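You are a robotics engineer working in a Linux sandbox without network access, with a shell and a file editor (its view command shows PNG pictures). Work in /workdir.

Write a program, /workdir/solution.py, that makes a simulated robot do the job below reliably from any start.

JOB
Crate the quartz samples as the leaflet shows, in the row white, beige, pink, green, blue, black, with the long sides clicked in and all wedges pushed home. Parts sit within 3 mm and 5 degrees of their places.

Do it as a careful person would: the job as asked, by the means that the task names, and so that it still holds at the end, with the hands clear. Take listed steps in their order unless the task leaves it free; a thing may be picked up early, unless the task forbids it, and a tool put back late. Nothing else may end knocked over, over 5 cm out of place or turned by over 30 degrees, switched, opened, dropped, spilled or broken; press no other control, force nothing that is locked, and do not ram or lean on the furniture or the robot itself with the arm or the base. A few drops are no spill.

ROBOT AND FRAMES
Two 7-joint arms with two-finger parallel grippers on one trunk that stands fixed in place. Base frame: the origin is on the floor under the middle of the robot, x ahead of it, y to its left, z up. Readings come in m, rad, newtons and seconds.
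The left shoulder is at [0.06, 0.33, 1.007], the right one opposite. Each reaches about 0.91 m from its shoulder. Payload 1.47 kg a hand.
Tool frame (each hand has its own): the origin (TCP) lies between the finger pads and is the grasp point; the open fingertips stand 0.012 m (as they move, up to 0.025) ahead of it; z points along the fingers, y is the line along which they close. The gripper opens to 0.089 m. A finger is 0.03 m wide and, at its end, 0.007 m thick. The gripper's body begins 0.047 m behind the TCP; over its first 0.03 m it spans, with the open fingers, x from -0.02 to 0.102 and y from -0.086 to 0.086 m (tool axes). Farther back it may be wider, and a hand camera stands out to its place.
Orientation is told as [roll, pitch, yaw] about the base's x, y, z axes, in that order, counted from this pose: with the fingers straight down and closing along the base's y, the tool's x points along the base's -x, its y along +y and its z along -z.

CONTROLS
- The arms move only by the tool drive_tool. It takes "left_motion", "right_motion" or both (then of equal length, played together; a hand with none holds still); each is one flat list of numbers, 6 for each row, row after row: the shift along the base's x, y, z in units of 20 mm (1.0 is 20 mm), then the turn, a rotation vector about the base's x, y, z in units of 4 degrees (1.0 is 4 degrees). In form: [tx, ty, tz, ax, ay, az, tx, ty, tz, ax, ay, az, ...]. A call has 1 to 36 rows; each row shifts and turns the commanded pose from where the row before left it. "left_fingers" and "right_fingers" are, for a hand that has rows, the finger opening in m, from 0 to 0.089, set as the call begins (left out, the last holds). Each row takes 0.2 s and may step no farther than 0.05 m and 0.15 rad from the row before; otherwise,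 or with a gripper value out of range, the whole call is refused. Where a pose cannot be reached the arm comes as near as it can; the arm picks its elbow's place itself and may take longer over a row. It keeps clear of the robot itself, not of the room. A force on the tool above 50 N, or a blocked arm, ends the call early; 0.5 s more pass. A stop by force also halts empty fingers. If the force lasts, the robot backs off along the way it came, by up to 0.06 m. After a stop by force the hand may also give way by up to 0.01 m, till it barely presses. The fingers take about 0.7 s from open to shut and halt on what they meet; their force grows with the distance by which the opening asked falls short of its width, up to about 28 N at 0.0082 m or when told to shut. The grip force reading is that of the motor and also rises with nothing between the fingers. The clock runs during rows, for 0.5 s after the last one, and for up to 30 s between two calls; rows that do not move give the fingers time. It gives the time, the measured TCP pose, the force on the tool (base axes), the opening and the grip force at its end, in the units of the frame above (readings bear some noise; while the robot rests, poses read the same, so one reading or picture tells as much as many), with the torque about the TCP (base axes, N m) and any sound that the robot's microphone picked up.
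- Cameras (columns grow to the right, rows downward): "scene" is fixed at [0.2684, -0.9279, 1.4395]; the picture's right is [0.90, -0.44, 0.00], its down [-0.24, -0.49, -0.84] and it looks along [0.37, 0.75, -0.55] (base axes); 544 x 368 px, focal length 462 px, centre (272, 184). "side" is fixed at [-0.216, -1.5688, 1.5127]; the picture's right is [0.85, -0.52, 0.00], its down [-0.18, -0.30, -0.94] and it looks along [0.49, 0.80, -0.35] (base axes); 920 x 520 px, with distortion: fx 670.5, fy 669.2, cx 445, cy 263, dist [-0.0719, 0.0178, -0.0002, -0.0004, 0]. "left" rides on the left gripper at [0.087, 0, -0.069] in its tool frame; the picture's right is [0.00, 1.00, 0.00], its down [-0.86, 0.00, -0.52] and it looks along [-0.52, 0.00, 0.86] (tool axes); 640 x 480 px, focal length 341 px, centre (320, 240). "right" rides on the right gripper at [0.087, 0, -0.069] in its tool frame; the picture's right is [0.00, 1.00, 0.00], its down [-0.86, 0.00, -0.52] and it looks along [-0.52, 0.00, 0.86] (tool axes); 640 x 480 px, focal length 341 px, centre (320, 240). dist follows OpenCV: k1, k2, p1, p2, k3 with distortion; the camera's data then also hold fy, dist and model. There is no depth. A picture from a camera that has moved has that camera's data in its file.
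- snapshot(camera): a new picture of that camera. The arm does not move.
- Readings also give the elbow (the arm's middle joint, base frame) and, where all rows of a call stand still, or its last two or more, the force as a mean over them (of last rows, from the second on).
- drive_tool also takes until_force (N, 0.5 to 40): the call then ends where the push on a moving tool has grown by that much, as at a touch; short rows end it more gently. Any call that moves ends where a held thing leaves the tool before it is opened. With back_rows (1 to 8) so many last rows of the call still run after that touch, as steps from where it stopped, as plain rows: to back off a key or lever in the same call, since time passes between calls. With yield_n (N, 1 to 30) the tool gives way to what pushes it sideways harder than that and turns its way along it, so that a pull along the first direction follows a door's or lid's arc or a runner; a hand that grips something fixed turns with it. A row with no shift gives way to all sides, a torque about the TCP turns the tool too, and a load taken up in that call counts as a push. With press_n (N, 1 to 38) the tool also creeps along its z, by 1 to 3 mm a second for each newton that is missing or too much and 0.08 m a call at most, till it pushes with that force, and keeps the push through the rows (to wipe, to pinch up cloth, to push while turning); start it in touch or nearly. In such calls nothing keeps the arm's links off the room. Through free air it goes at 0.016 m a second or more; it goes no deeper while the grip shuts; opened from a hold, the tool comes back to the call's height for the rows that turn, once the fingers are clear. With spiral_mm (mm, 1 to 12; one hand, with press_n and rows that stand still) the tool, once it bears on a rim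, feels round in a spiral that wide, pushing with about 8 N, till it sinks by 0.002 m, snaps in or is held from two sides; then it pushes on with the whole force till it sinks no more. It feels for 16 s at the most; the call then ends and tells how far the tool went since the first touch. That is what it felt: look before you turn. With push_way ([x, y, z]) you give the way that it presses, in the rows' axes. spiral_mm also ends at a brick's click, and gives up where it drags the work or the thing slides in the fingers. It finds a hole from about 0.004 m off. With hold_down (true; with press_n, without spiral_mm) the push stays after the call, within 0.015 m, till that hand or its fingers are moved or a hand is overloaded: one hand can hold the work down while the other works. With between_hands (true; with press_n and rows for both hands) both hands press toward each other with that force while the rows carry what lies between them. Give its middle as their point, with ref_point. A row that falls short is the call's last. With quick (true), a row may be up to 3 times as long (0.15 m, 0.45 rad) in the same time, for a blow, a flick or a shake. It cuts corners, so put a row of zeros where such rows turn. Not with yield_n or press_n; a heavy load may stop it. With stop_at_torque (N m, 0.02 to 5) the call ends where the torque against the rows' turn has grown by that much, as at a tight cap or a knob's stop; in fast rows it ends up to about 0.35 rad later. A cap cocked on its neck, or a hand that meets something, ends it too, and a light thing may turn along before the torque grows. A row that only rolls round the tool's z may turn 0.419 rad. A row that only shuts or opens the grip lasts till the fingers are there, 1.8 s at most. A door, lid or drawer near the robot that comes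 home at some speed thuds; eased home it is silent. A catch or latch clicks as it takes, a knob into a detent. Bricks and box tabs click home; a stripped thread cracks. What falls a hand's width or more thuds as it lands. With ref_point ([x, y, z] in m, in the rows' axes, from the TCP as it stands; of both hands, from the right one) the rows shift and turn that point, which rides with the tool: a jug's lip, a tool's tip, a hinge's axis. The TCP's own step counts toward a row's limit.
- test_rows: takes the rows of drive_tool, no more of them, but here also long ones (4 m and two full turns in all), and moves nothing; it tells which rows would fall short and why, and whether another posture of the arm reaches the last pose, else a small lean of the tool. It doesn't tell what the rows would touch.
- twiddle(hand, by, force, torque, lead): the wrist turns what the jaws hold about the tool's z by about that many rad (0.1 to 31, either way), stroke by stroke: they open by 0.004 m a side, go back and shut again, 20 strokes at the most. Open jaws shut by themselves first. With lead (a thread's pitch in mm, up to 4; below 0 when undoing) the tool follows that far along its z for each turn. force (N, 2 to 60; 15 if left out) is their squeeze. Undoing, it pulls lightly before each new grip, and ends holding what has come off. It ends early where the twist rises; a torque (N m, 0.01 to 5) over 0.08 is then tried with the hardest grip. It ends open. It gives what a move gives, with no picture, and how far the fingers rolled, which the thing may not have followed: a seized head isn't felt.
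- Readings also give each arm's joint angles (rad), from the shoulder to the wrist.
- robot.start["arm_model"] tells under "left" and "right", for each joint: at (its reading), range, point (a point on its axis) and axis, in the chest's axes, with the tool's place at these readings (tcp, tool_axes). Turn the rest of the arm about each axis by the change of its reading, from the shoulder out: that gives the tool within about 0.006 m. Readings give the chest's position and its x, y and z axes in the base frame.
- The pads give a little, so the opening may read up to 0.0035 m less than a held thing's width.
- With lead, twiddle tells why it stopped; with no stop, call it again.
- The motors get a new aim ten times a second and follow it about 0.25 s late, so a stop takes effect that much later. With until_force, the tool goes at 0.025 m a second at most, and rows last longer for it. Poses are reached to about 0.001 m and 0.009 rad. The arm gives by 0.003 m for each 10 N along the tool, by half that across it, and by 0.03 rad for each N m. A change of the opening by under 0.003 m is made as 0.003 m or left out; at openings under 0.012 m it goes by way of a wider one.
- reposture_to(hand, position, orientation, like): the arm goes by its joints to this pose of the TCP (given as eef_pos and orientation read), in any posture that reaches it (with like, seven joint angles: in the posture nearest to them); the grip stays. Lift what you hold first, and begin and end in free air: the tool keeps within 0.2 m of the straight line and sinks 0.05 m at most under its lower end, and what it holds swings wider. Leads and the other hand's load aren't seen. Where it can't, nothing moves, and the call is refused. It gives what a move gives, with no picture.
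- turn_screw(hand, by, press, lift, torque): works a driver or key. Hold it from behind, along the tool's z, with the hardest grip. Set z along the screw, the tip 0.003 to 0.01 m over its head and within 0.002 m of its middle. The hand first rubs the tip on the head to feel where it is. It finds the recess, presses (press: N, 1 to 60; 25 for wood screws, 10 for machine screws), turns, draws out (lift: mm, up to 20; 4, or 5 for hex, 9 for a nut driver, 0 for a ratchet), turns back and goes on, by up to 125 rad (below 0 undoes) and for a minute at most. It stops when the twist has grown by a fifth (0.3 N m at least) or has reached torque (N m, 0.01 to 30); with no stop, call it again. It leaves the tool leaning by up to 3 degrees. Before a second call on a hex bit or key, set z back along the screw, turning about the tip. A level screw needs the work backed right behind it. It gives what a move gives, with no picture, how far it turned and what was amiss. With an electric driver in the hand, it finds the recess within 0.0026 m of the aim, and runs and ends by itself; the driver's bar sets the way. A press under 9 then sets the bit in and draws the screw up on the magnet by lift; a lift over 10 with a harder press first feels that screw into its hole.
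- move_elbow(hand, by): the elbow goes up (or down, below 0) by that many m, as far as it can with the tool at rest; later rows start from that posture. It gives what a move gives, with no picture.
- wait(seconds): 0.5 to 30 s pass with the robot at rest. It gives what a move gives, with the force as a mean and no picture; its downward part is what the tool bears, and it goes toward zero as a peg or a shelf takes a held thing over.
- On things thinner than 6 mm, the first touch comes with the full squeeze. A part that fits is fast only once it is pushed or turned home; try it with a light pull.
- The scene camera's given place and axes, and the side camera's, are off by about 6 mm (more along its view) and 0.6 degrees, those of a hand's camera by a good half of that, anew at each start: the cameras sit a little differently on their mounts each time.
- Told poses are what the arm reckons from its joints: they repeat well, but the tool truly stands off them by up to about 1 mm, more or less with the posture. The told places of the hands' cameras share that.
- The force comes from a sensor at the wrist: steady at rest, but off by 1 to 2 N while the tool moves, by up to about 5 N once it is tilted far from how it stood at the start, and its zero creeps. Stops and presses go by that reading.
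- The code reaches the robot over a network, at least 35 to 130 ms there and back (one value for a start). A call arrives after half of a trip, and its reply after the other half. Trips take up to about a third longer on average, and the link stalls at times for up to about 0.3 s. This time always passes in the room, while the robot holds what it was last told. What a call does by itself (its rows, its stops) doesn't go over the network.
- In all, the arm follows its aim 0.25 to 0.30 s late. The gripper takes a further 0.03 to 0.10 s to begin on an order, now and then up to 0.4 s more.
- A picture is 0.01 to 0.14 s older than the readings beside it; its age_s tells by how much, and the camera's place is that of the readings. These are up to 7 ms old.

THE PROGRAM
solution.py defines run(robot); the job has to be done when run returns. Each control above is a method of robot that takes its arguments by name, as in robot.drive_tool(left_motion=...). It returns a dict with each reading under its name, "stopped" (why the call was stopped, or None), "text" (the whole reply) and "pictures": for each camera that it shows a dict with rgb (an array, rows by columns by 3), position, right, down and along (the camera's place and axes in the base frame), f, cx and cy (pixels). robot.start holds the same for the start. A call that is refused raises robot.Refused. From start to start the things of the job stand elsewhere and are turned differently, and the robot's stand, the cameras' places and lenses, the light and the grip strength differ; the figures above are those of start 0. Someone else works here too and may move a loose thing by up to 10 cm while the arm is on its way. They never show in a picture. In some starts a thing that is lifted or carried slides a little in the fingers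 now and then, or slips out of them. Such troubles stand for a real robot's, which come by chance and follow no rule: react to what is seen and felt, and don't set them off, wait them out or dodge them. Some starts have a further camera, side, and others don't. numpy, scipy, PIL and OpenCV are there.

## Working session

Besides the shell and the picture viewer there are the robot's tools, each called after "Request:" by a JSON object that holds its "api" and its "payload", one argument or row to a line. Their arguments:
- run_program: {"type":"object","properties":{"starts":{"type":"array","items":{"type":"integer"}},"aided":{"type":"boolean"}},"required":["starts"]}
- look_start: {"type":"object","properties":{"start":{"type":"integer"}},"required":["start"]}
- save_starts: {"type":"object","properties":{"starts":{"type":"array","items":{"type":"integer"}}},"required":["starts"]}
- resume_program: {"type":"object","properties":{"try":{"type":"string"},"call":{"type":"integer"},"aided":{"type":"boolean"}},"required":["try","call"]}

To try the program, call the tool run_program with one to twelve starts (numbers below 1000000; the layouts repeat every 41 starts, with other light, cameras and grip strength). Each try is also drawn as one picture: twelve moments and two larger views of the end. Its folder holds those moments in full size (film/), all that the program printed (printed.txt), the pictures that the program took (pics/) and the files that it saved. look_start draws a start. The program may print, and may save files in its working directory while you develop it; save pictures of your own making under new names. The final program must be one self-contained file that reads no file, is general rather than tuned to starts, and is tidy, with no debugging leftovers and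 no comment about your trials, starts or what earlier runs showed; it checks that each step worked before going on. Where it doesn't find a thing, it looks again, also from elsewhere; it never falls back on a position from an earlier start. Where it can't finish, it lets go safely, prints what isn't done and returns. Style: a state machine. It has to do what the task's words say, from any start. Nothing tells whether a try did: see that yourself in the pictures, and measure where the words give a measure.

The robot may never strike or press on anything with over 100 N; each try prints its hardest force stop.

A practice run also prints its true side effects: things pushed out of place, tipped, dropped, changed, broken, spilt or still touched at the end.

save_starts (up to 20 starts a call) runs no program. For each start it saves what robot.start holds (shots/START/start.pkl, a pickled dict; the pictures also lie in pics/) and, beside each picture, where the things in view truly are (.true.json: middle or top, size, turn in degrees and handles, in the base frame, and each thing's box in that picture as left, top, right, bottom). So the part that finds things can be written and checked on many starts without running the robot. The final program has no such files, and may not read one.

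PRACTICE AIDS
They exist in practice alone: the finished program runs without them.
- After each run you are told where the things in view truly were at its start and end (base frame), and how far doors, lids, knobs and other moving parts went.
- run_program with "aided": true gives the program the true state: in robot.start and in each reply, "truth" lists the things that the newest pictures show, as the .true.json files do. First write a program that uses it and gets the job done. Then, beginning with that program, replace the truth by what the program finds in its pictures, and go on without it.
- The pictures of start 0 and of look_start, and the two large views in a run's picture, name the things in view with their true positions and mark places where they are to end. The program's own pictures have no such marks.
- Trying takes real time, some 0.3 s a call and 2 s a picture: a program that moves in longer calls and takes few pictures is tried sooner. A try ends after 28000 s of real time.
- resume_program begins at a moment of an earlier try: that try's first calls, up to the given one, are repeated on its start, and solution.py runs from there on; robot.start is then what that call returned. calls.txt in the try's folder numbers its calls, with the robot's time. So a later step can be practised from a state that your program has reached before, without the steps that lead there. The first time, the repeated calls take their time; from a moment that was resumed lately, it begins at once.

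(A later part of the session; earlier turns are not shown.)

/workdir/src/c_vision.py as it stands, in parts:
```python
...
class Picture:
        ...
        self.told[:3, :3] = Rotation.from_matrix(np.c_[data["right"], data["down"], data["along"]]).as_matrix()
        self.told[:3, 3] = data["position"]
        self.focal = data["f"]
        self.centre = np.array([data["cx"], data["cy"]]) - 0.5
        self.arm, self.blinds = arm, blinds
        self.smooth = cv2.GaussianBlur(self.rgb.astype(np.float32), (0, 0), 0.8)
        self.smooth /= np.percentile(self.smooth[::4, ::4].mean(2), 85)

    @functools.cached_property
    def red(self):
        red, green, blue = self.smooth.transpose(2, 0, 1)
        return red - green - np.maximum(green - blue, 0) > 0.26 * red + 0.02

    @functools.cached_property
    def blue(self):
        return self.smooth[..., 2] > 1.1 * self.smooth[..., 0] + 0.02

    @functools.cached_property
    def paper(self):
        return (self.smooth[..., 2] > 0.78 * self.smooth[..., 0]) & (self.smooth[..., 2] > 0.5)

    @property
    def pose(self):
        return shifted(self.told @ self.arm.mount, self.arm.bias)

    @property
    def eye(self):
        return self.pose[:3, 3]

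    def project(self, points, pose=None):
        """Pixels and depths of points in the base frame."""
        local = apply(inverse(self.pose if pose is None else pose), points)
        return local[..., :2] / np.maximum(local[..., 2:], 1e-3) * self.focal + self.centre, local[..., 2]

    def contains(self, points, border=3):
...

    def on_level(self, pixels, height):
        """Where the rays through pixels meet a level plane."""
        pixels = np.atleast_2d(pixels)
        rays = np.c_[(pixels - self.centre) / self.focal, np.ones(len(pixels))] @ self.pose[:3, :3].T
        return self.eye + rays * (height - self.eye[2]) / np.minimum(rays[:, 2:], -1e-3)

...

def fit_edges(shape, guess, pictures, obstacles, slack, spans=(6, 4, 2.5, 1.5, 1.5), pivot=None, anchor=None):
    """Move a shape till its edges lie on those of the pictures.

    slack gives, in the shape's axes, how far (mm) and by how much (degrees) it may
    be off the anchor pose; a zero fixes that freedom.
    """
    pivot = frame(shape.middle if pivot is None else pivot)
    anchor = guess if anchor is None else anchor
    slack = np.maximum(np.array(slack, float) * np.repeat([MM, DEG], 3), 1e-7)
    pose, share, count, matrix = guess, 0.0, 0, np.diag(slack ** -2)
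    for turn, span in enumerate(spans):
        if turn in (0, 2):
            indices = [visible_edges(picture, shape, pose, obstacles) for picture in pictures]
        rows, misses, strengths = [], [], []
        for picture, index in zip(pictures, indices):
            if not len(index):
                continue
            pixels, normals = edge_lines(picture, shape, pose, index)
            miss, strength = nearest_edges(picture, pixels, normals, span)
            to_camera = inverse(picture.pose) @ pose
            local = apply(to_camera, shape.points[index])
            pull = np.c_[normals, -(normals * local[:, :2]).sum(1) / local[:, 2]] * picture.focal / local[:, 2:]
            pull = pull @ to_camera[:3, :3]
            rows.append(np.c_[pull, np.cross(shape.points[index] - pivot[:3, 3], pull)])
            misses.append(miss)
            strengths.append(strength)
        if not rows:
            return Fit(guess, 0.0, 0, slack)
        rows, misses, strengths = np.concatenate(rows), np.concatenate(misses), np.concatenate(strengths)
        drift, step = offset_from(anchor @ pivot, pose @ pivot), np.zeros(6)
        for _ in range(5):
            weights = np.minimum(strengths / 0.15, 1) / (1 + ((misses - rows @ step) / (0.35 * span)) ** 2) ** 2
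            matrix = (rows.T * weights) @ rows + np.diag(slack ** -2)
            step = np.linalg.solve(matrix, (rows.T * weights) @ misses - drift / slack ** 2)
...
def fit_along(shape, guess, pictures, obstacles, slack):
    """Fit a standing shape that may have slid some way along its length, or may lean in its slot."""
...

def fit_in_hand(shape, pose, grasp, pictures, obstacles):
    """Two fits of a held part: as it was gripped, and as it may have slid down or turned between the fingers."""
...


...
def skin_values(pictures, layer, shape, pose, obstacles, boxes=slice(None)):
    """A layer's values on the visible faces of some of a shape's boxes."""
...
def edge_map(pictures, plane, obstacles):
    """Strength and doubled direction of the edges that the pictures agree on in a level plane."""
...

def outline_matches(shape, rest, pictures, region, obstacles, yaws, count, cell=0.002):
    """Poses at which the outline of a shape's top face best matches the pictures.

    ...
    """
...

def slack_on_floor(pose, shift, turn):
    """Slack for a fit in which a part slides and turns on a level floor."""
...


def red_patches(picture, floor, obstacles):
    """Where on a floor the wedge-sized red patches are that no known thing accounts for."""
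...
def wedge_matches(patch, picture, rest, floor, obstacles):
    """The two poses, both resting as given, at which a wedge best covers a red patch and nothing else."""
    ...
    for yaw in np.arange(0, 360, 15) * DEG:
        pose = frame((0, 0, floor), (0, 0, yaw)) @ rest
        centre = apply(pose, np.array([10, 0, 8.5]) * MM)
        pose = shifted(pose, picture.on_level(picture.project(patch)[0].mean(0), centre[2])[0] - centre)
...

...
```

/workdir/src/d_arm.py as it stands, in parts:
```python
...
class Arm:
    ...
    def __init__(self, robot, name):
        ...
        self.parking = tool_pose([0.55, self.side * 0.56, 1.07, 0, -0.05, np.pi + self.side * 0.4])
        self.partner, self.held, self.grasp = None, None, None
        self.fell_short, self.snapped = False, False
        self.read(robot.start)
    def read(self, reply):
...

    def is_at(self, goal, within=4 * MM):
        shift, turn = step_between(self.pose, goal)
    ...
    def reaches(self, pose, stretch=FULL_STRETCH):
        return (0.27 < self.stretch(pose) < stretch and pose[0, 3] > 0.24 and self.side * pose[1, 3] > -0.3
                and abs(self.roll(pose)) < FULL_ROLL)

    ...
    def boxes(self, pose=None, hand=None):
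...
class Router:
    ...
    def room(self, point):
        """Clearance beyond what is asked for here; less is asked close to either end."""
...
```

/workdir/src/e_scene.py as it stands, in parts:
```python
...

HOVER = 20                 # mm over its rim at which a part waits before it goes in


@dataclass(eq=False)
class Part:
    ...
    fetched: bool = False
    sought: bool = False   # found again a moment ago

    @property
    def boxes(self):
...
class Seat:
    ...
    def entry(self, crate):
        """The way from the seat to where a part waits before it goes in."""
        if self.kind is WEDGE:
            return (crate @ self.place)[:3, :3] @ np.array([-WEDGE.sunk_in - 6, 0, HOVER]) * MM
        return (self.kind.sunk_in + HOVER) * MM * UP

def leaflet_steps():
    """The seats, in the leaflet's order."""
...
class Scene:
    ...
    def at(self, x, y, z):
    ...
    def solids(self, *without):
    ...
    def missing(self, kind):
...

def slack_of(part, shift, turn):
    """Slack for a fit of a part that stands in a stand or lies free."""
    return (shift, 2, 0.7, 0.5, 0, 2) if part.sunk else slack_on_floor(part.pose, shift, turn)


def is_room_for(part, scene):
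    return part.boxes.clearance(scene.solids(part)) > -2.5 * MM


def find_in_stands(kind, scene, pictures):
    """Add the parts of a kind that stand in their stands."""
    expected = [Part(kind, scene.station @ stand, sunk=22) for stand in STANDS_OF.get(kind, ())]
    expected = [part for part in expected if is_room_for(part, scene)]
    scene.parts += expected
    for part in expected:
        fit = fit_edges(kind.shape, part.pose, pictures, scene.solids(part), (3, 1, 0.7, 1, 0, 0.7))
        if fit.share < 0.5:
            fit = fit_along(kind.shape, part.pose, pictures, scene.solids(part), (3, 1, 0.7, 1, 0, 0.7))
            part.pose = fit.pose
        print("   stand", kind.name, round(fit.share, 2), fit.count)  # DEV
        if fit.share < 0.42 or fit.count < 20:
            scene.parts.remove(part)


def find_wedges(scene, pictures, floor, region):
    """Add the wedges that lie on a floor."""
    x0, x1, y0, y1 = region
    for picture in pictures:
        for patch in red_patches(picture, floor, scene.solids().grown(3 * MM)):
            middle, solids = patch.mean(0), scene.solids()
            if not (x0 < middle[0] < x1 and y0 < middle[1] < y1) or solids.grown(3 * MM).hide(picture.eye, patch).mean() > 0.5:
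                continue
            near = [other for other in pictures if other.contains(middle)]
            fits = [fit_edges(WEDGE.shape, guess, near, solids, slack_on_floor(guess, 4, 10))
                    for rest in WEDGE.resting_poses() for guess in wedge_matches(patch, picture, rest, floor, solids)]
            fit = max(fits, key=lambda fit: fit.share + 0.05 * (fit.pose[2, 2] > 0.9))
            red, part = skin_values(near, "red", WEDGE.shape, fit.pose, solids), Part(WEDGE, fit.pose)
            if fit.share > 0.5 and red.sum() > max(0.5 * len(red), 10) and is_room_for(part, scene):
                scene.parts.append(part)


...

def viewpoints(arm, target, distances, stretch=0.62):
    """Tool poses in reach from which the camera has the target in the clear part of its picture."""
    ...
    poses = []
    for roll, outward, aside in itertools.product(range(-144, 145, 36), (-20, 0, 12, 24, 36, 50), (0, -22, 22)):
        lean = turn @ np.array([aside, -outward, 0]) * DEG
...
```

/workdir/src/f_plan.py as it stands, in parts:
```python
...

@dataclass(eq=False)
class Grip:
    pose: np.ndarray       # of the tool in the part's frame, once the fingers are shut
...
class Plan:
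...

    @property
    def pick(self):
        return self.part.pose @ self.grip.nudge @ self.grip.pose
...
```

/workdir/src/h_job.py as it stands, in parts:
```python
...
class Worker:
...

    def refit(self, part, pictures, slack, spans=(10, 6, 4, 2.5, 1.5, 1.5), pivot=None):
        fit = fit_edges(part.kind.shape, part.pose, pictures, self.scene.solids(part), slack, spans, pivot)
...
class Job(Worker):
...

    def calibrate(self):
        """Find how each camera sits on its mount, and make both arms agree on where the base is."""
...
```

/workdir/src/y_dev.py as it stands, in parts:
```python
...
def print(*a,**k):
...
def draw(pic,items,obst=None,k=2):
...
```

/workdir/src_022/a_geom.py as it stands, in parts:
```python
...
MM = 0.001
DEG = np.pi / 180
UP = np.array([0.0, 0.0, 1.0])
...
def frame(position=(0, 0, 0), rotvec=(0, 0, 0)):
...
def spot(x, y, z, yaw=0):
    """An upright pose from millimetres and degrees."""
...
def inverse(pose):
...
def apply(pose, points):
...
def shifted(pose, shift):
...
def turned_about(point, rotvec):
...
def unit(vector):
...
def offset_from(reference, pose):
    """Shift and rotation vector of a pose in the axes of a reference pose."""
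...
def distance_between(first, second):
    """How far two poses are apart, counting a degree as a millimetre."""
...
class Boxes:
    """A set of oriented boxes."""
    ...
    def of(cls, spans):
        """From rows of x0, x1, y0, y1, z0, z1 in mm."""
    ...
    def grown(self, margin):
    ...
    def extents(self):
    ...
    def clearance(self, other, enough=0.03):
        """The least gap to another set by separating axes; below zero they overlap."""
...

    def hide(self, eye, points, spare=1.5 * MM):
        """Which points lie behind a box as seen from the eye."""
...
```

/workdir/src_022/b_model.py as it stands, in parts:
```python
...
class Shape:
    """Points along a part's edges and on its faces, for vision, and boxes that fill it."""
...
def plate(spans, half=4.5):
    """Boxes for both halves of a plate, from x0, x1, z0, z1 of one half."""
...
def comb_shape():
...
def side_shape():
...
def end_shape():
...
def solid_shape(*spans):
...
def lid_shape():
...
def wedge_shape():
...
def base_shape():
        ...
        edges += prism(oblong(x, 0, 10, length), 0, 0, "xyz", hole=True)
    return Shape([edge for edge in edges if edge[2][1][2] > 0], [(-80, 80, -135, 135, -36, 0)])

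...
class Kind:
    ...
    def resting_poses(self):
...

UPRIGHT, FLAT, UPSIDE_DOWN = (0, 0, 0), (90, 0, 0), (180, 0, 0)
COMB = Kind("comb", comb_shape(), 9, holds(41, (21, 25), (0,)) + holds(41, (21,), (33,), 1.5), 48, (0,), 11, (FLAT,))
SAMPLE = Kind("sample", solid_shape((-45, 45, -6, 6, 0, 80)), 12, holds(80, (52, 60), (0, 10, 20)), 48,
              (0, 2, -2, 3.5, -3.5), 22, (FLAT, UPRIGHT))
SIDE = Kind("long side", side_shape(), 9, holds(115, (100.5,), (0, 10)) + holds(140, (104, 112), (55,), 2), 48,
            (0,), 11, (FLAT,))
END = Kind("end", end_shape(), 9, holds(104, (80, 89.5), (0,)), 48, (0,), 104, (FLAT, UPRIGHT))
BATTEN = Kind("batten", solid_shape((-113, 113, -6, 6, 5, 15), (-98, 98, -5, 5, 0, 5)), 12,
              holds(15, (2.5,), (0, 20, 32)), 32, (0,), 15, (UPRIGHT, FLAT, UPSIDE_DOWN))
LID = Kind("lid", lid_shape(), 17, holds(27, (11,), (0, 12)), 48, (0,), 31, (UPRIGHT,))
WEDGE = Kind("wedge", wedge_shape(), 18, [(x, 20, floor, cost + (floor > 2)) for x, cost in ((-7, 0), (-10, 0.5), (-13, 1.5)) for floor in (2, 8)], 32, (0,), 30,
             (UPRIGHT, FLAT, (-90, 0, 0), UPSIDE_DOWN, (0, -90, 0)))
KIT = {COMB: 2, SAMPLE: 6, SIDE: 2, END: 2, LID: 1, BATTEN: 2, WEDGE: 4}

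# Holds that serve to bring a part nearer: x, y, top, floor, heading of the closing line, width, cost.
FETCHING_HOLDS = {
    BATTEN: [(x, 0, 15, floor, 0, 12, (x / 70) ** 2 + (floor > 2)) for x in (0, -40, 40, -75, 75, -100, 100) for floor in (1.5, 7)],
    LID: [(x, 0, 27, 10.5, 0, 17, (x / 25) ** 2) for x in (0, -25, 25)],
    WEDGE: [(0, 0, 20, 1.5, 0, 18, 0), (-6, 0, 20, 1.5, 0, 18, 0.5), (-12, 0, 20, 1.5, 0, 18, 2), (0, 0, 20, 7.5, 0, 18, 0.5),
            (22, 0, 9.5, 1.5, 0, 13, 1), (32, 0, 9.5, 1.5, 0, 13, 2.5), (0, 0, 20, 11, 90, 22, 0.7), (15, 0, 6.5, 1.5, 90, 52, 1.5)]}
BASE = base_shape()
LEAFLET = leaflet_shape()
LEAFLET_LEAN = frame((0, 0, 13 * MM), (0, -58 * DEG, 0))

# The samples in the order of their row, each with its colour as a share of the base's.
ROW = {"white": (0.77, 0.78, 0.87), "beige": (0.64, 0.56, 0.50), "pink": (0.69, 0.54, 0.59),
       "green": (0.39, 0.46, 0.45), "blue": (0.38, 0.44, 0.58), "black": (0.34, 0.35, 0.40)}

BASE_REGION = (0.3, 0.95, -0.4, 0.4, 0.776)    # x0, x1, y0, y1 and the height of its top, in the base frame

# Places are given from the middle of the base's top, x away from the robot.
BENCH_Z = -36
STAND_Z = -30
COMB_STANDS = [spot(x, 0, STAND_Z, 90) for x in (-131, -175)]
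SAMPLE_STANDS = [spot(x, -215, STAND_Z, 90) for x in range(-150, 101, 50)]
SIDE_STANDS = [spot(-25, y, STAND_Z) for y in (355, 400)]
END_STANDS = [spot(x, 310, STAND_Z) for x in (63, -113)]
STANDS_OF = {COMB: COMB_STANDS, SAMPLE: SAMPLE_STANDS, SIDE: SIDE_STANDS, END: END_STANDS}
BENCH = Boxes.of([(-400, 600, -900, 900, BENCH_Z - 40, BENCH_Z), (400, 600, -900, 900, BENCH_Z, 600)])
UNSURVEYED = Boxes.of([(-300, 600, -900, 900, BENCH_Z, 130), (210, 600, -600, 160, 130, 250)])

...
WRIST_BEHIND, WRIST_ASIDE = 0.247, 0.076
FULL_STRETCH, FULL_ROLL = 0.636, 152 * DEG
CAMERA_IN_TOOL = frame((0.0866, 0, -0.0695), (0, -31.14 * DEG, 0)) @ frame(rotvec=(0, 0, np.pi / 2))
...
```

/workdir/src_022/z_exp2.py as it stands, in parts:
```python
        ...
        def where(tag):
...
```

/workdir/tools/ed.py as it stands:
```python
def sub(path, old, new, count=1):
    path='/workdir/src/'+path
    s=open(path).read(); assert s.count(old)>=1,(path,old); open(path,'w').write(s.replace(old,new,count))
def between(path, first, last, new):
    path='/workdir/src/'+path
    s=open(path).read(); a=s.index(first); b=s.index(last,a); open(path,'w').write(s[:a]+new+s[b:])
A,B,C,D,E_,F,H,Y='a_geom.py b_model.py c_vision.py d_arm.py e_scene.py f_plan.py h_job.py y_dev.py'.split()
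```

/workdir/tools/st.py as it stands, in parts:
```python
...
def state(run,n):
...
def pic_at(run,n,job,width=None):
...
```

View /tmp/m.jpg

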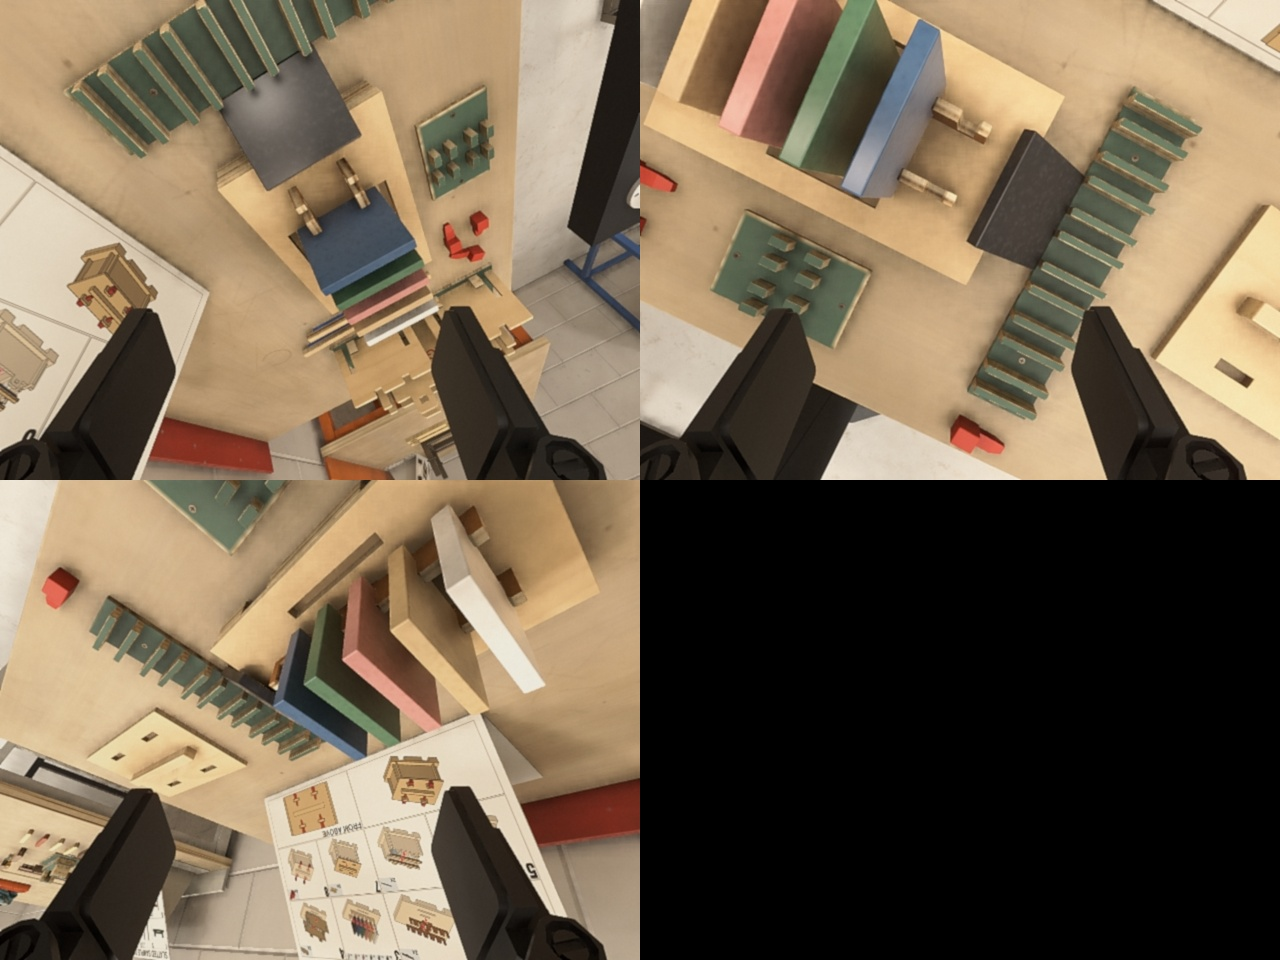

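```bash
cd /workdir; python3 - <<'EOF'
exec(open('/workdir/tools/ed.py').read())
sub(A,'''    def hide(self, eye''','''    def contain(self, points):
        local = np.einsum("nij,pni->pnj", self.axes, points[:, None] - self.centres)
        return (np.abs(local) < self.halves).all(2).any(1)

    def hide(self, eye''')
# fits about a pivot pose
sub(C,'''    slack gives, in the shape's axes, how far (mm) and by how much (degrees) it may
    be off the anchor pose; a zero fixes that freedom.
    """
    pivot = frame(shape.middle if pivot is None else pivot)
    anchor = guess if anchor is None else anchor
''','''    slack gives how far (mm) and by how much (degrees) it may be off the guess, in the
    axes of a pivot (by default the shape's middle); a zero fixes that freedom.
    """
    pivot = frame(shape.middle) if pivot is None else pivot
''')
sub(C,', pivot=None, anchor=None):',', pivot=None):')
sub(C,'offset_from(anchor @ pivot, pose @ pivot)','offset_from(guess @ pivot, pose @ pivot)')
sub(C,'''            rows.append(np.c_[pull, np.cross(shape.points[index] - pivot[:3, 3], pull)])''','''            rows.append(np.c_[pull @ pivot[:3, :3], np.cross(shape.points[index] - pivot[:3, 3], pull) @ pivot[:3, :3]])''')
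sub(C,'''    def on_level(self, pixels, height):
        """Where the rays through pixels meet a level plane."""
        pixels = np.atleast_2d(pixels)
        rays = np.c_[(pixels - self.centre) / self.focal, np.ones(len(pixels))] @ self.pose[:3, :3].T
''','''    def rays(self, pixels):
        return np.concatenate([(pixels - self.centre) / self.focal, np.ones_like(pixels[..., :1])], -1) @ self.pose[:3, :3].T

    def on_level(self, pixels, height):
        """Where the rays through pixels meet a level plane."""
        rays = self.rays(np.atleast_2d(pixels))
''')
sub(C,'''    @property
    def pose(self):''','''    @functools.cached_property
    def lines(self):
        """End points of the straight edges in brightness and in hue."""
        red, green, blue = np.log(self.smooth + 0.08).transpose(2, 0, 1)
        layers = [np.clip(layer, 0, 255).astype(np.uint8) for layer in (110 * green + 205, 200 * (red - blue) + 80)]
        found = [cv2.createLineSegmentDetector().detect(layer)[0] for layer in layers]
        lines = np.concatenate([np.zeros((0, 1, 4))] + [some for some in found if some is not None]).reshape(-1, 2, 2)
        return lines[np.linalg.norm(lines[:, 1] - lines[:, 0], axis=1) > 14]

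    @functools.cached_property
    def line_map(self):
        """For each pixel the direction of the straight edge through it; zero where there is none."""
        directions = np.zeros((self.height, self.width, 2), np.float32)
        for start, end in sorted(self.lines, key=lambda line: np.linalg.norm(line[1] - line[0])):
            cv2.line(directions, *np.round([16 * start, 16 * end]).astype(int).tolist(), unit(end - start).tolist(), 2, shift=4)
        return directions

    @property
    def pose(self):''')
between(C,'def outline_matches(','def slack_on_floor','''def top_face(shape, rest):
    """Points and directions along the outline of a resting shape's main top face, and its height."""
    points, normals = apply(rest, shape.points), shape.normals @ rest[:3, :3].T
    upward = normals[..., 2].max(1) > 0.99
    levels, counts = np.unique(points[upward, 2].round(4), return_counts=True)
    level = levels[counts >= 0.8 * counts.max()].max()
    on_top = upward & (np.abs(points[:, 2] - level) < 1e-4)
    return points[on_top, :2], shape.tangents[on_top] @ rest[:3, :3].T, level


def outline_matches(shape, rest, pictures, region, obstacles, yaws, count, plane=None, cell=0.002):
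    """Poses at which the outline of a shape's top face best matches the pictures.

    rest is the shape's pose on a level floor; region is x0, x1, y0, y1 and that floor's height.
    With a plane, the region is in its frame, and the top face lies in it.
    """
    points, tangents, level = top_face(shape, rest)
    x0, x1, y0, y1, floor = region
    plane = frame((floor + level) * UP) if plane is None else plane
    xs, ys = np.meshgrid(np.arange(x0, x1, cell), np.arange(y0, y1, cell))
    pad = int(np.linalg.norm(points, axis=1).max() / cell) + 2
    edges = edge_map(pictures, apply(plane, np.dstack([xs, ys, np.zeros(xs.shape)])), obstacles)
    edges = np.pad(edges, ((0, 0), (pad, pad), (pad, pad)))
    best, best_yaw = np.zeros(xs.shape, np.float32), np.zeros(xs.shape)
    for yaw in yaws:
        score = np.zeros(xs.shape, np.float32)
        cells = np.round(points @ frame(rotvec=(0, 0, yaw))[:2, :2].T / cell).astype(int) + pad
        for (i, j), angle in zip(cells, 2 * (np.arctan2(tangents[:, 1], tangents[:, 0]) + yaw)):
            window = edges[:, j:j + xs.shape[0], i:i + xs.shape[1]]
            score -= math.cos(angle) * window[0] + math.sin(angle) * window[1]
        best_yaw[score > best] = yaw
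        best = np.maximum(best, score)
    found = []
    for _ in range(count):
        j, i = np.unravel_index(best.argmax(), best.shape)
        found.append(plane @ frame((xs[j, i], ys[j, i], -level), (0, 0, best_yaw[j, i])) @ rest)
        best[np.hypot(xs - xs[j, i], ys - ys[j, i]) < 0.02] = 0
    return found


def lines_in_space(pictures, room, known):
    """End points and weights of the straight edges in a room that several pictures show and no known thing has."""
    found = [np.zeros((0, 2, 3))]
    for first, second in itertools.combinations(pictures, 2):
        rays, across = first.rays(first.lines), second.rays(second.lines)
        normals = unit(np.cross(across[:, 0], across[:, 1]))
        i, j = np.nonzero(np.abs(unit(np.cross(rays[:, 0], rays[:, 1])) @ normals.T) < 0.98)
        depths = (normals[j] @ (second.eye - first.eye))[:, None] / ((rays[i] * normals[j, None]).sum(2) + 1e-12)
        ends = first.eye + depths[..., None] * rays[i]
        inside = (depths > 0.05).all(1) & room.contain(ends.mean(1))
        ends, lines = ends[inside], second.lines[j[inside]]
        start, stop = second.project(ends)[0].transpose(1, 0, 2)
        shares = ((lines - start[:, None]) * (stop - start)[:, None]).sum(2) / (((stop - start) ** 2).sum(1)[:, None] + 1e-9)
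        shares = np.clip(shares, 0, 1)
        ends = ends[:, :1] + shares[..., None] * (ends[:, 1:] - ends[:, :1])
        found.append(ends[np.linalg.norm(ends[:, 1] - ends[:, 0], axis=1) > 14 * MM])
    ends = np.concatenate(found)
    points = ends[:, :1] + np.linspace(0.05, 0.95, 7)[:, None] * (ends[:, 1:] - ends[:, :1])
    witnesses = np.zeros(len(ends))
    for picture in pictures:
        pixels = picture.project(points)[0]
        columns, rows = np.moveaxis(np.round(np.where(picture.contains(points)[..., None], pixels, 0)).astype(int), 2, 0)
        along = np.abs((picture.line_map[rows, columns] * unit(pixels[:, -1:] - pixels[:, :1])).sum(2))
        witnesses += (along > 0.995).mean(1) > 0.7
    weights = np.linalg.norm(ends[:, 1] - ends[:, 0], axis=1) * (witnesses - 1.8) ** 2 * (witnesses > 1)
    lines = []
    for index in np.argsort(-weights)[:3000]:
        if len(lines) < 80 and weights[index] and known.contain(points[index]).mean() < 0.6 and not any(
                np.linalg.norm(np.cross(ends[index] - start, unit(end - start)), axis=1).max() < 3 * MM
                for (start, end), _ in lines):
            lines.append((ends[index], weights[index]))
    return lines


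def planes_through(lines, count):
    """Frames of the planes in which most of the lines run along the x or the y axis."""
    ends, weights = np.array([ends for ends, _ in lines]), np.array([weight for _, weight in lines])
    ways, middles, rated = unit(ends[:, 1] - ends[:, 0]), ends.mean(1), []
    for middle, way in list(zip(middles, ways))[:30]:
        sideways = np.where(np.abs(ways @ way)[:, None] > 0.7, middles - middle, ways)
        for normal in unit(np.cross(way, np.vstack([np.cross(UP, way), sideways]))):
            plane = frame(middle)
            plane[:3, :3] = np.c_[way, np.cross(normal, way), normal]
            local = apply(inverse(plane), ends)
            members = ((np.abs(local[..., 2]).max(1) < 2.5 * MM) & (np.abs(ways @ plane[:3, :2]).max(1) > 0.996)
                       & (np.linalg.norm(local.mean(1), axis=1) < 0.25))
            if normal.any():
                rated.append((np.sqrt(weights[members]).sum(), members, plane))
    chosen = []
    for _, members, plane in sorted(rated, key=lambda entry: -entry[0]):
        if len(chosen) < count and not any((members & ~others).sum() == 0 for others, _ in chosen):
            chosen.append((members, plane))
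    return [plane for _, plane in chosen]


def askew_matches(kind, pictures, room, known):
    """Poses in a room, however tilted, at which a flat face of a kind of part may be."""
    lines, size = lines_in_space(pictures, room, known.grown(3 * MM)), np.linalg.norm(kind.shape.high - kind.shape.low)
    guesses = []
    for plane in planes_through(lines, 14) if lines else ():
        for side in (plane, plane @ frame(rotvec=(np.pi, 0, 0))):
            facing = [picture for picture in pictures if unit(picture.eye - side[:3, 3]) @ side[:3, 2] > 0.15]
            for rest in kind.resting_poses()[:3 if kind is BATTEN else 1] if facing else ():
                guesses += outline_matches(kind.shape, rest, facing, (-size, size, -size, size, 0), known.grown(-MM),
                                           np.arange(4) * np.pi / 2, 2, side)
    return guesses


''')
EOF
cat > tools/t18.py <<'EOF'
exec(open('/workdir/tools/st.py').read())
run,n=sys.argv[1],int(sys.argv[2]); calls=list(map(int,sys.argv[3:]))
J=state(run,n); sc=J.scene; pics=[pic_at(run,c,J,0.089) for c in calls]
kind=[k for k in KIT if sc.missing(k)][0]
t=time.time(); room=Boxes.of([(-250,250,-350,350,-38,200)]).at(sc.station); known=sc.solids()
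L=lines_in_space(pics,room,known.grown(3*MM)); print([len(p.lines) for p in pics],len(L),time.time()-t)
G=askew_matches(kind,pics,room,known); print(len(G),time.time()-t)
fits=sorted((fit_edges(kind.shape,g,pics,known,(3,3,3,3,3,3)) for g in G),key=lambda f:-f.share*np.sqrt(f.count))
for f in fits[:6]: print(round(f.share,2),f.count,apply(f.pose,kind.shape.middle),f.pose[2,:3].round(2),round(kind.shape.boxes.at(f.pose).clearance(known)*1000,1))
print(time.time()-t)
ims=[]
for p in pics:
    im=draw(p,[(kind.shape,fits[0].pose)],known,1)
    for a,b in p.lines: cv2.line(im,tuple(a.astype(int)),tuple(b.astype(int)),(255,128,0),1)
    for k,(e,w) in enumerate(L[:30]):
        a,b=p.project(e)[0]; cv2.line(im,tuple(a.astype(int)),tuple(b.astype(int)),(0,0,255),1)
    ims.append(im)
ims+=[ims[0]*0]*(len(ims)%2)
cv2.imwrite('/tmp/m.jpg',np.vstack([np.hstack(ims[k:k+2]) for k in range(0,len(ims),2)]))
EOF
python3 tools/t18.py 024_start40 208 204 206 208
```

```text
[437, 388, 482] 80 0.6321516036987305
28 1.525559902191162
0.64 173 [ 0.5746 -0.1305  0.7698] [ 0.01  0.76 -0.65] -0.9
0.64 173 [ 0.5746 -0.1305  0.7698] [-0.01  0.76  0.65] -0.9
0.64 171 [ 0.5746 -0.1305  0.7697] [ 0.01  0.76 -0.65] -1.0
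0.64 171 [ 0.5746 -0.1305  0.7697] [-0.01  0.76  0.65] -1.0
0.64 171 [ 0.5745 -0.1307  0.7693] [ 0.    0.76 -0.65] -1.1
0.64 170 [ 0.5745 -0.1306  0.7694] [-0.    0.76  0.65] -1.0
1.780919075012207
```

View /tmp/m.jpg

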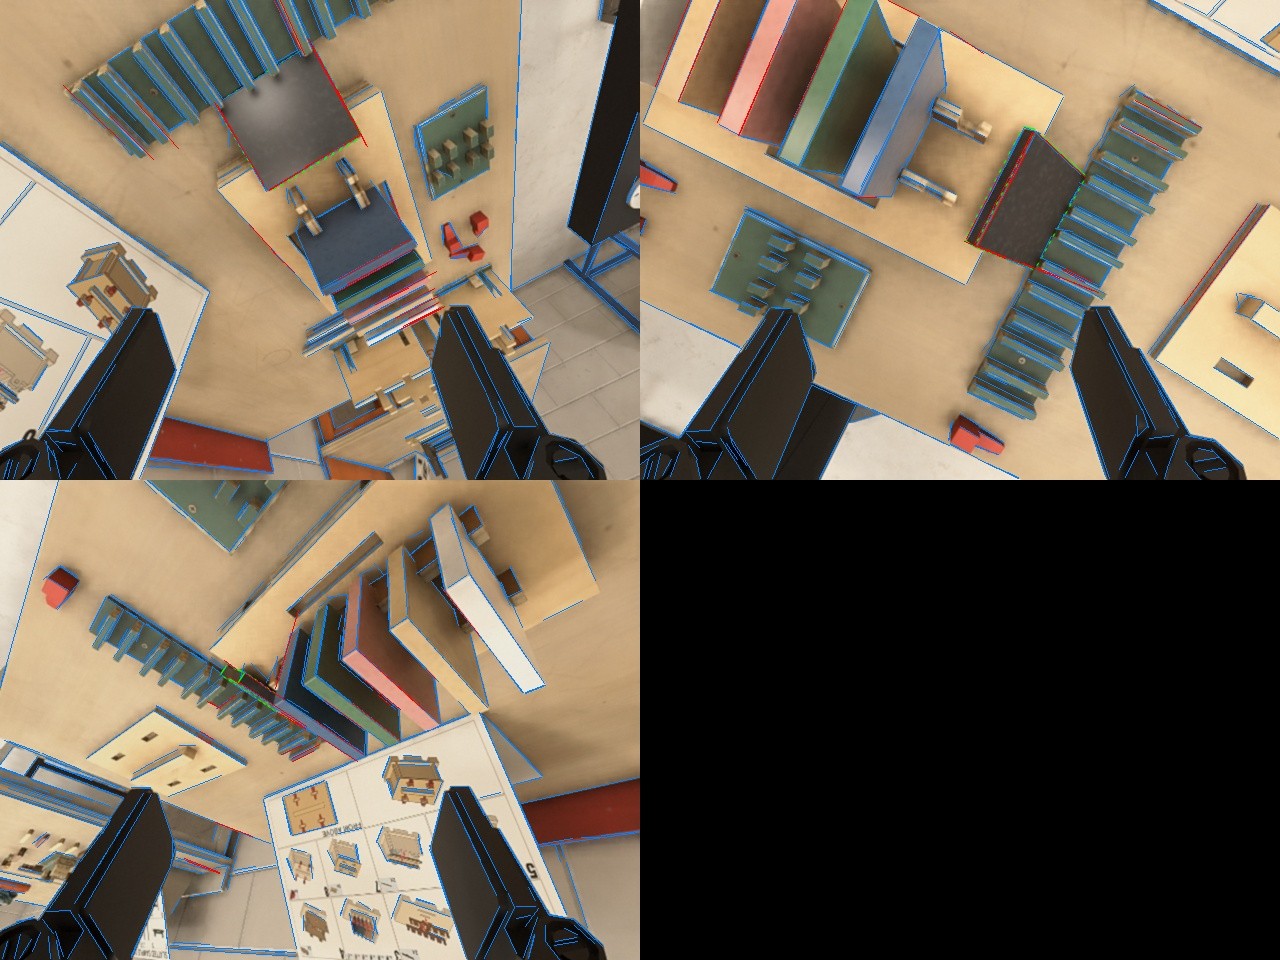

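```bash
cd /workdir; python3 - <<'EOF'
exec(open('/workdir/tools/ed.py').read())
# ---------------- model
sub(B,'''    return Shape([edge for edge in edges if edge[2][1][2] > 0], [(-80, 80, -135, 135, -36, 0)])''',
'''    spans = [(-80, 80, -135, 135, -36, -11), (-21, 21, -135, 135, -11, 0)]
    for side in (-1, 1):
        spans += [(side * x0, side * x1, -135, 135, -11, 0) for x0, x1 in ((31, 48.5), (58.5, 80))]
        spans.append((-80, 80, side * 45.5, side * 135, -11, 0))
    return Shape([edge for edge in edges if edge[2][1][2] > 0], spans)''')
between(B,'@dataclass(eq=False)\nclass Kind','# Holds that serve','''UPRIGHT, FLAT, UPSIDE_DOWN = (0, 0, 0), (90, 0, 0), (180, 0, 0)


@dataclass(eq=False)
class Kind:
    """What the hand needs to know about one kind of part (mm and degrees)."""
    name: str
    shape: Shape
    thickness: float       # between the fingers
    sunk_in: float         # travel from meeting its seat to sitting in it
    hover: float           # its height over what it passes: more than it could slide in the fingers
    holds: list            # place along the part, top and floor of the fingers' hold, and its cost
    pinches: list          # blocks by which it can be taken whichever way it lies
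    rests: tuple = (FLAT,)     # turns that lay it on each face that it can rest on, the likeliest first
    tilt: float = 48           # of the hand about the closing line, at the most
    leans: tuple = (0,)        # by which the fingers may tip the part as they shut

    def resting_poses(self):
        return [self.grounded(frame(rotvec=np.array(turn) * DEG)) for turn in self.rests]

    def grounded(self, pose):
        """The pose's turn, with the lowest corner at height zero and the middle over the origin."""
        pose = shifted(pose, -apply(pose, self.shape.middle))
        return shifted(pose, -(self.shape.boxes.at(pose).centres - self.shape.boxes.at(pose).extents())[:, 2].min() * UP)


def holds(top, floors, places, cost=0.0):
    return [(side * along, top, floor, cost + 0.4 * k + 0.3 * n) for k, floor in enumerate(floors)
            for n, along in enumerate(places) for side in ({1, -1} if along else {1})]


COMB = Kind("comb", comb_shape(), thickness=9, sunk_in=11, hover=23,
            holds=holds(41, (21, 25), (0,)) + holds(41, (21,), (33,), 1.5),
            pinches=plate([(-98, 98, 11, 41), (-10, 10, 0, 41), (-25, 25, 0, 11)]))
SAMPLE = Kind("sample", solid_shape((-45, 45, -6, 6, 0, 80)), thickness=12, sunk_in=22, hover=36,
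              holds=holds(80, (46, 53, 60), (0, 10, 20)), pinches=[(-45, 45, -6, 6, 0, 80)], leans=(0, 2, -2, 3.5, -3.5))
SIDE = Kind("long side", side_shape(), thickness=9, sunk_in=11, hover=20,
            holds=holds(115, (100.5,), (0, 10)) + holds(140, (104, 112), (55,), 2),
            pinches=plate([(-125, 125, 11, 115), (37, 73, 115, 146), (109.5, 125, 63, 115)]))
END = Kind("end", end_shape(), thickness=9, sunk_in=104, hover=26, holds=holds(104, (80, 89.5), (0,)),
           pinches=plate([(-74, 74, 0, 104), (58.5, 74, 0, 52), (-19.4, 19.4, 94, 104), (32.6, 74, 94, 104)]))
BATTEN = Kind("batten", solid_shape((-113, 113, -6, 6, 5, 15), (-98, 98, -5, 5, 0, 5)), thickness=12, sunk_in=15, hover=18,
              holds=holds(15, (2.5,), (0, 20, 32)), pinches=[(-113, 113, -6, 6, 0, 15)],
              rests=(UPRIGHT, FLAT, UPSIDE_DOWN), tilt=32)
LID = Kind("lid", lid_shape(), thickness=17, sunk_in=31, hover=20, holds=holds(27, (11,), (0, 12)),
           pinches=[(-88, 88, -8.5, 8.5, 9, 27), (-122, 122, -82, 82, 0, 9)], rests=(UPRIGHT, UPSIDE_DOWN))
WEDGE = Kind("wedge", wedge_shape(), thickness=18, sunk_in=30, hover=20,
             holds=[(x, 20, floor, cost + (floor > 2)) for x, cost in ((-7, 0), (-10, 0.5), (-13, 1.5)) for floor in (2, 8)],
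             pinches=[(-11, 11, -9, 9, 0, 20), (11, 41, -6.5, 6.5, 0, 9.5), (-11, 41, -4, 4, 0, 6.5)],
             rests=(UPRIGHT, FLAT, (-90, 0, 0), UPSIDE_DOWN, (0, -90, 0)), tilt=32)
KIT = {COMB: 2, SAMPLE: 6, SIDE: 2, END: 2, LID: 1, BATTEN: 2, WEDGE: 4}

''')
sub(B,'STAND_Z = -30\n','STAND_Z = -30\nSTAND_DEPTH = 22\n')
sub(B,'FULL_STRETCH, FULL_ROLL = 0.636, 152 * DEG','FULL_STRETCH, FULL_ROLL, FULL_LEAN = 0.636, 152 * DEG, 66 * DEG')
# ---------------- arm
sub(D,'''        self.partner, self.held, self.grasp = None, None, None
''','''        self.partner = None
        self.held, self.grasp, self.held_width = None, None, 0
''')
sub(D,'''                and abs(self.roll(pose)) < FULL_ROLL)''','''                and pose[2, 2] < -math.cos(FULL_LEAN) and abs(self.roll(pose)) < FULL_ROLL)''')
sub(D,'''    def is_at(self''','''    def has_dropped(self):
        return self.width < self.held_width - 4 * MM

    def held_pose(self):
        return self.pose @ inverse(self.grasp)

    def is_at(self''')
# ---------------- vision
between(C,'def fit_in_hand(','def calibrate(','''def fit_in_hand(kind, pose, grasp, pictures, obstacles):
    """Two fits of a held part: as it was gripped, and as it may have slid down or turned between the fingers."""
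    kept = fit_edges(kind.shape, pose, pictures, obstacles, (0.4, 0.3, 0.3, 0.1, 0.1, 0.2), (3, 2, 1.5, 1.5), grasp)
    closing = (pose @ grasp)[:3, 1]
    down = closing * closing[2] - UP

    def worth(fit):
        return fit.share * min(fit.count / (0.8 * kept.count + 1), 1)

    def best(rolls, slack):
        guesses = [shifted(pose @ grasp @ frame(rotvec=(roll * DEG, turn * DEG, 0)) @ inverse(grasp), drop * MM * down)
                   for drop, turn, roll in itertools.product(np.arange(0, kind.hover, 3.5), (0, -3, 3, -7, 7, -12, 12), rolls)]
        return max((fit_edges(kind.shape, guess, pictures, obstacles, slack, (8, 5, 3, 2, 1.5, 1.5), grasp)
                    for guess in guesses), key=worth)

    slid = best((0,), (2.5, 0.4, 2.5, 0.1, 3, 0.2))
    if len(pictures) > 1 and slid.share < 0.55:
        slid = max(slid, best((0, -5, 5, -11, 11), (2.5, 2, 2.5, 3, 3, 3)), key=lambda fit: worth(fit) + 0.05 * (fit is slid))
    print("   fit hand", len(pictures), round(kept.share, 2), kept.count, "slid", round(slid.share, 2), slid.count, np.round(offset_from(pose @ grasp, slid.pose @ grasp) / np.repeat([MM, DEG], 3), 1), "ACROSS" * (len(pictures) > 1))  # DEV
    return kept, slid


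''')
sub(C,'''        pose = frame((0, 0, floor), (0, 0, yaw)) @ rest
        centre''','''        pose = frame((0, 0, floor), (0, 0, yaw)) @ rest
        centre''')
sub(C,'''            for rest in kind.resting_poses()[:3 if kind is BATTEN else 1] if facing else ():''','''            for rest in kind.resting_poses() if facing else ():''')
# ---------------- scene
sub(E_,'''HOVER = 20                 # mm over its rim at which a part waits before it goes in


''','')
sub(E_,'''    sought: bool = False   # found again a moment ago
''','''    sought: bool = False   # found again a moment ago
    astray: bool = False   # it has fallen, and neither stands in a stand nor lies upright on the bench
''')
sub(E_,'''0, HOVER]) * MM
        return (self.kind.sunk_in + HOVER) * MM * UP''','''0, WEDGE.hover]) * MM
        return (self.kind.sunk_in + self.kind.hover) * MM * UP''')
between(E_,'def slack_of(','def viewpoints(','''def slack_of(part, shift, turn):
    """Slack for a fit of a part that has fallen, stands in a stand or lies free."""
    if part.astray:
        return 1.5, 1.5, 1.5, 0.7, 0.7, 0.7
    return (shift, 2, 0.7, 0.5, 0, 2) if part.sunk else slack_on_floor(part.pose, shift, turn)


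def is_room_for(part, scene, *without):
    return part.boxes.clearance(scene.solids(part, *without)) > -2.5 * MM


def find_in_stands(kind, scene, pictures):
    """Add the parts of a kind that stand in their stands, as all do at first."""
    expected = [Part(kind, scene.station @ stand, sunk=STAND_DEPTH) for stand in STANDS_OF[kind]]
    scene.parts += expected
    for part in expected:
        fit = fit_edges(kind.shape, part.pose, pictures, scene.solids(part), (3, 1, 0.7, 1, 0, 0.7))
        if fit.share < 0.5:
            fit = fit_along(kind.shape, part.pose, pictures, scene.solids(part), (3, 1, 0.7, 1, 0, 0.7))
            part.pose = fit.pose
        print("   stand", kind.name, round(fit.share, 2), fit.count)  # DEV
        if fit.share < 0.42 or fit.count < 20:
            scene.parts.remove(part)


def floor_matches(kind, rests, scene, pictures, region, floor):
    """Poses at which parts of a kind may lie on a floor: wedges by their colour, others by their outline."""
    solids, (x0, x1, y0, y1) = scene.solids(), region
    if kind is WEDGE:
        return [guess for picture in pictures for patch in red_patches(picture, floor, solids.grown(3 * MM))
                if x0 < patch[:, 0].mean() < x1 and y0 < patch[:, 1].mean() < y1
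                for rest in rests for guess in wedge_matches(patch, picture, rest, floor, solids)]
    yaws = np.arange(0, 180 if kind in (BATTEN, LID, SAMPLE) else 360, 1.5 if kind is BATTEN else 2) * DEG
    return [guess for rest in rests for guess in outline_matches(
        kind.shape, rest, pictures, (*region, floor), solids.grown(2 * MM), yaws, 2 * scene.missing(kind) + 1)]


def fit_guesses(kind, guesses, scene, pictures, slack=None):
    """Fit each guess to the pictures that have it in view; without a slack, it stays level on its floor."""
    solids = scene.solids()
    return [fit_edges(kind.shape, guess, [picture for picture in pictures if picture.contains(apply(guess, kind.shape.corners)).any()],
                      solids, slack or slack_on_floor(guess, 4, 10 if kind is WEDGE else 2)) for guess in guesses]


def add_best(kind, fits, scene, pictures):
    """Add the missing parts of a kind by the best of the fits, as far as they are good and have room."""
    added = []
    for fit in sorted(fits, key=lambda fit: (0.3 - fit.share) * fit.count ** 0.25):
        part = Part(kind, fit.pose)
        if scene.missing(kind) and fit.share > 0.47 and fit.count > 0.3 * len(kind.shape.points) and is_room_for(part, scene):
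            red = skin_values(pictures, "red", kind.shape, fit.pose, scene.solids())
            if kind is not WEDGE or red.sum() > max(0.5 * len(red), 10):
                print("   found", kind.name, round(fit.share, 2), fit.count)  # DEV
                scene.parts.append(part)
                added.append(part)
    return added


def find_laid_out(scene, pictures, region):
    """Find the parts as they are laid out for the job."""
    for kind in STANDS_OF:
        find_in_stands(kind, scene, pictures)
    for kind in FETCHING_HOLDS:
        guesses = floor_matches(kind, kind.resting_poses()[:1], scene, pictures, region, scene.bench)
        add_best(kind, fit_guesses(kind, guesses, scene, pictures), scene, pictures)


def find_anywhere(kind, scene, pictures, region, seats):
    """Find missing parts of a kind wherever they have come to rest: in stands or seats, lying or leaning."""
    places = [scene.station @ stand for stand in STANDS_OF.get(kind, ())]
    places += [scene.crate @ seat.place for seat in seats if seat.kind is kind]
    fits = [fit_along(kind.shape, place, pictures, scene.solids(), (3, 1, 2, 1.5, 1.5, 1)) for place in places]
    guesses = floor_matches(kind, kind.resting_poses(), scene, pictures, region, scene.bench)
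    fits += fit_guesses(kind, guesses, scene, pictures)
    if kind is WEDGE:
        for height in (BENCH_Z + 8, BENCH_Z + 20, 0, 89, 104, 113):
            guesses += floor_matches(kind, kind.resting_poses(), scene, pictures, region, scene.at(0, 0, height)[2])
    else:
        x0, x1, y0, y1 = region
        room = Boxes.of([np.array([x0, x1, y0, y1, scene.bench, scene.bench + 0.28]) / MM])
        guesses += askew_matches(kind, pictures, room, scene.solids())
    loose = fit_guesses(kind, guesses, scene, pictures, (3, 3, 3) + (8 if kind is WEDGE else 3,) * 3)
    for part in add_best(kind, fits + [replace(fit, share=fit.share - 0.04) for fit in loose], scene, pictures):
        take_stock(part, scene)


def take_stock(part, scene):
    """Note whether a part that was found again has gone astray, and what lift frees it."""
    if part.kind is SAMPLE and part.pose[2, 2] < 0:
        part.pose = part.pose @ turned_about(SAMPLE.shape.middle, (np.pi, 0, 0))
    foot, others = part.pose[:3, 3], scene.solids(part)
    if part.kind in STANDS_OF:
        misses = np.abs([apply(inverse(scene.station @ stand), foot) for stand in STANDS_OF[part.kind]])
        part.astray = not (part.pose[2, 2] > 0.99 and np.any(misses[:, 1:].max(1) < 3 * MM))
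    else:
        part.astray = not (part.pose[2, 2] > 0.998 and abs(foot[2] - scene.bench) < 2.5 * MM)
    if part.astray or part.kind in STANDS_OF:
        way = way_to_free(part.kind, part.pose, scene.crate)
        part.sunk = next((lift for lift in range(0, 120, 2)
                          if part.kind.shape.boxes.at(shifted(part.pose, (lift + 4) * MM * way)).clearance(others) > 2.5 * MM), 120)
    part.sought = True
    print("STOCK", part.kind.name, part.astray, part.sunk, np.round(part.middle * 1000, 1), np.round(part.pose[2, :3], 2))  # DEV


def way_to_free(kind, pose, crate):
    """The way in which a part comes out of what it stands in: a wedge back out of its lug, a plate up along its faces."""
    if kind is WEDGE:
        misses = [distance_between(crate @ seat.place @ spot(along, 0, 0), pose)
                  for seat in leaflet_steps() if seat.kind is WEDGE for along in range(-28, 1, 4)]
        return -pose[:3, 0] + 0.1 * UP if min(misses) < 8 * MM else UP
    normal = pose[:3, 1]
    return unit(UP - normal * normal[2]) if abs(normal[2]) < 0.6 else UP


def forget_moved(scene, pictures):
    """Drop the parts, other than those in the crate, that the pictures show to be gone."""
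    for part in [part for part in scene.parts if not part.seated and not part.sunk]:
        fit = fit_edges(part.kind.shape, part.pose, pictures, scene.solids(part), slack_of(part, 3, 3))
        if fit.count > 0.3 * len(part.kind.shape.points):
            if fit.share < 0.45:
                scene.parts.remove(part)
            else:
                part.pose = fit.pose


''')
sub(E_,'''def viewpoints(arm, target, distances, stretch=0.62):''','''def viewpoints(arm, target, distances, asides, stretch=0.62):''')
sub(E_,'''(-20, 0, 12, 24, 36, 50), (0, -22, 22)):''','''(-20, 0, 12, 24, 36, 50), asides):''')
sub(B,'''    BATTEN: [(x, 0, 15, floor, 0, 12, (x / 70) ** 2 + (floor > 2)) for x in (0, -40, 40, -75, 75, -100, 100) for floor in (1.5, 7)],
    LID: [(x, 0, 27, 10.5, 0, 17, (x / 25) ** 2) for x in (0, -25, 25)],
''','''    LID: [(x, 0, 27, 10.5, 0, 17, (x / 25) ** 2) for x in (0, -25, 25)],
    BATTEN: [(x, 0, 15, floor, 0, 12, (x / 70) ** 2 + (floor > 2)) for x in (0, -40, 40, -75, 75, -100, 100) for floor in (1.5, 7)],
''')
EOF
sed -n 1,30p src/f_plan.py >/dev/null
```

```text
(no output)
```

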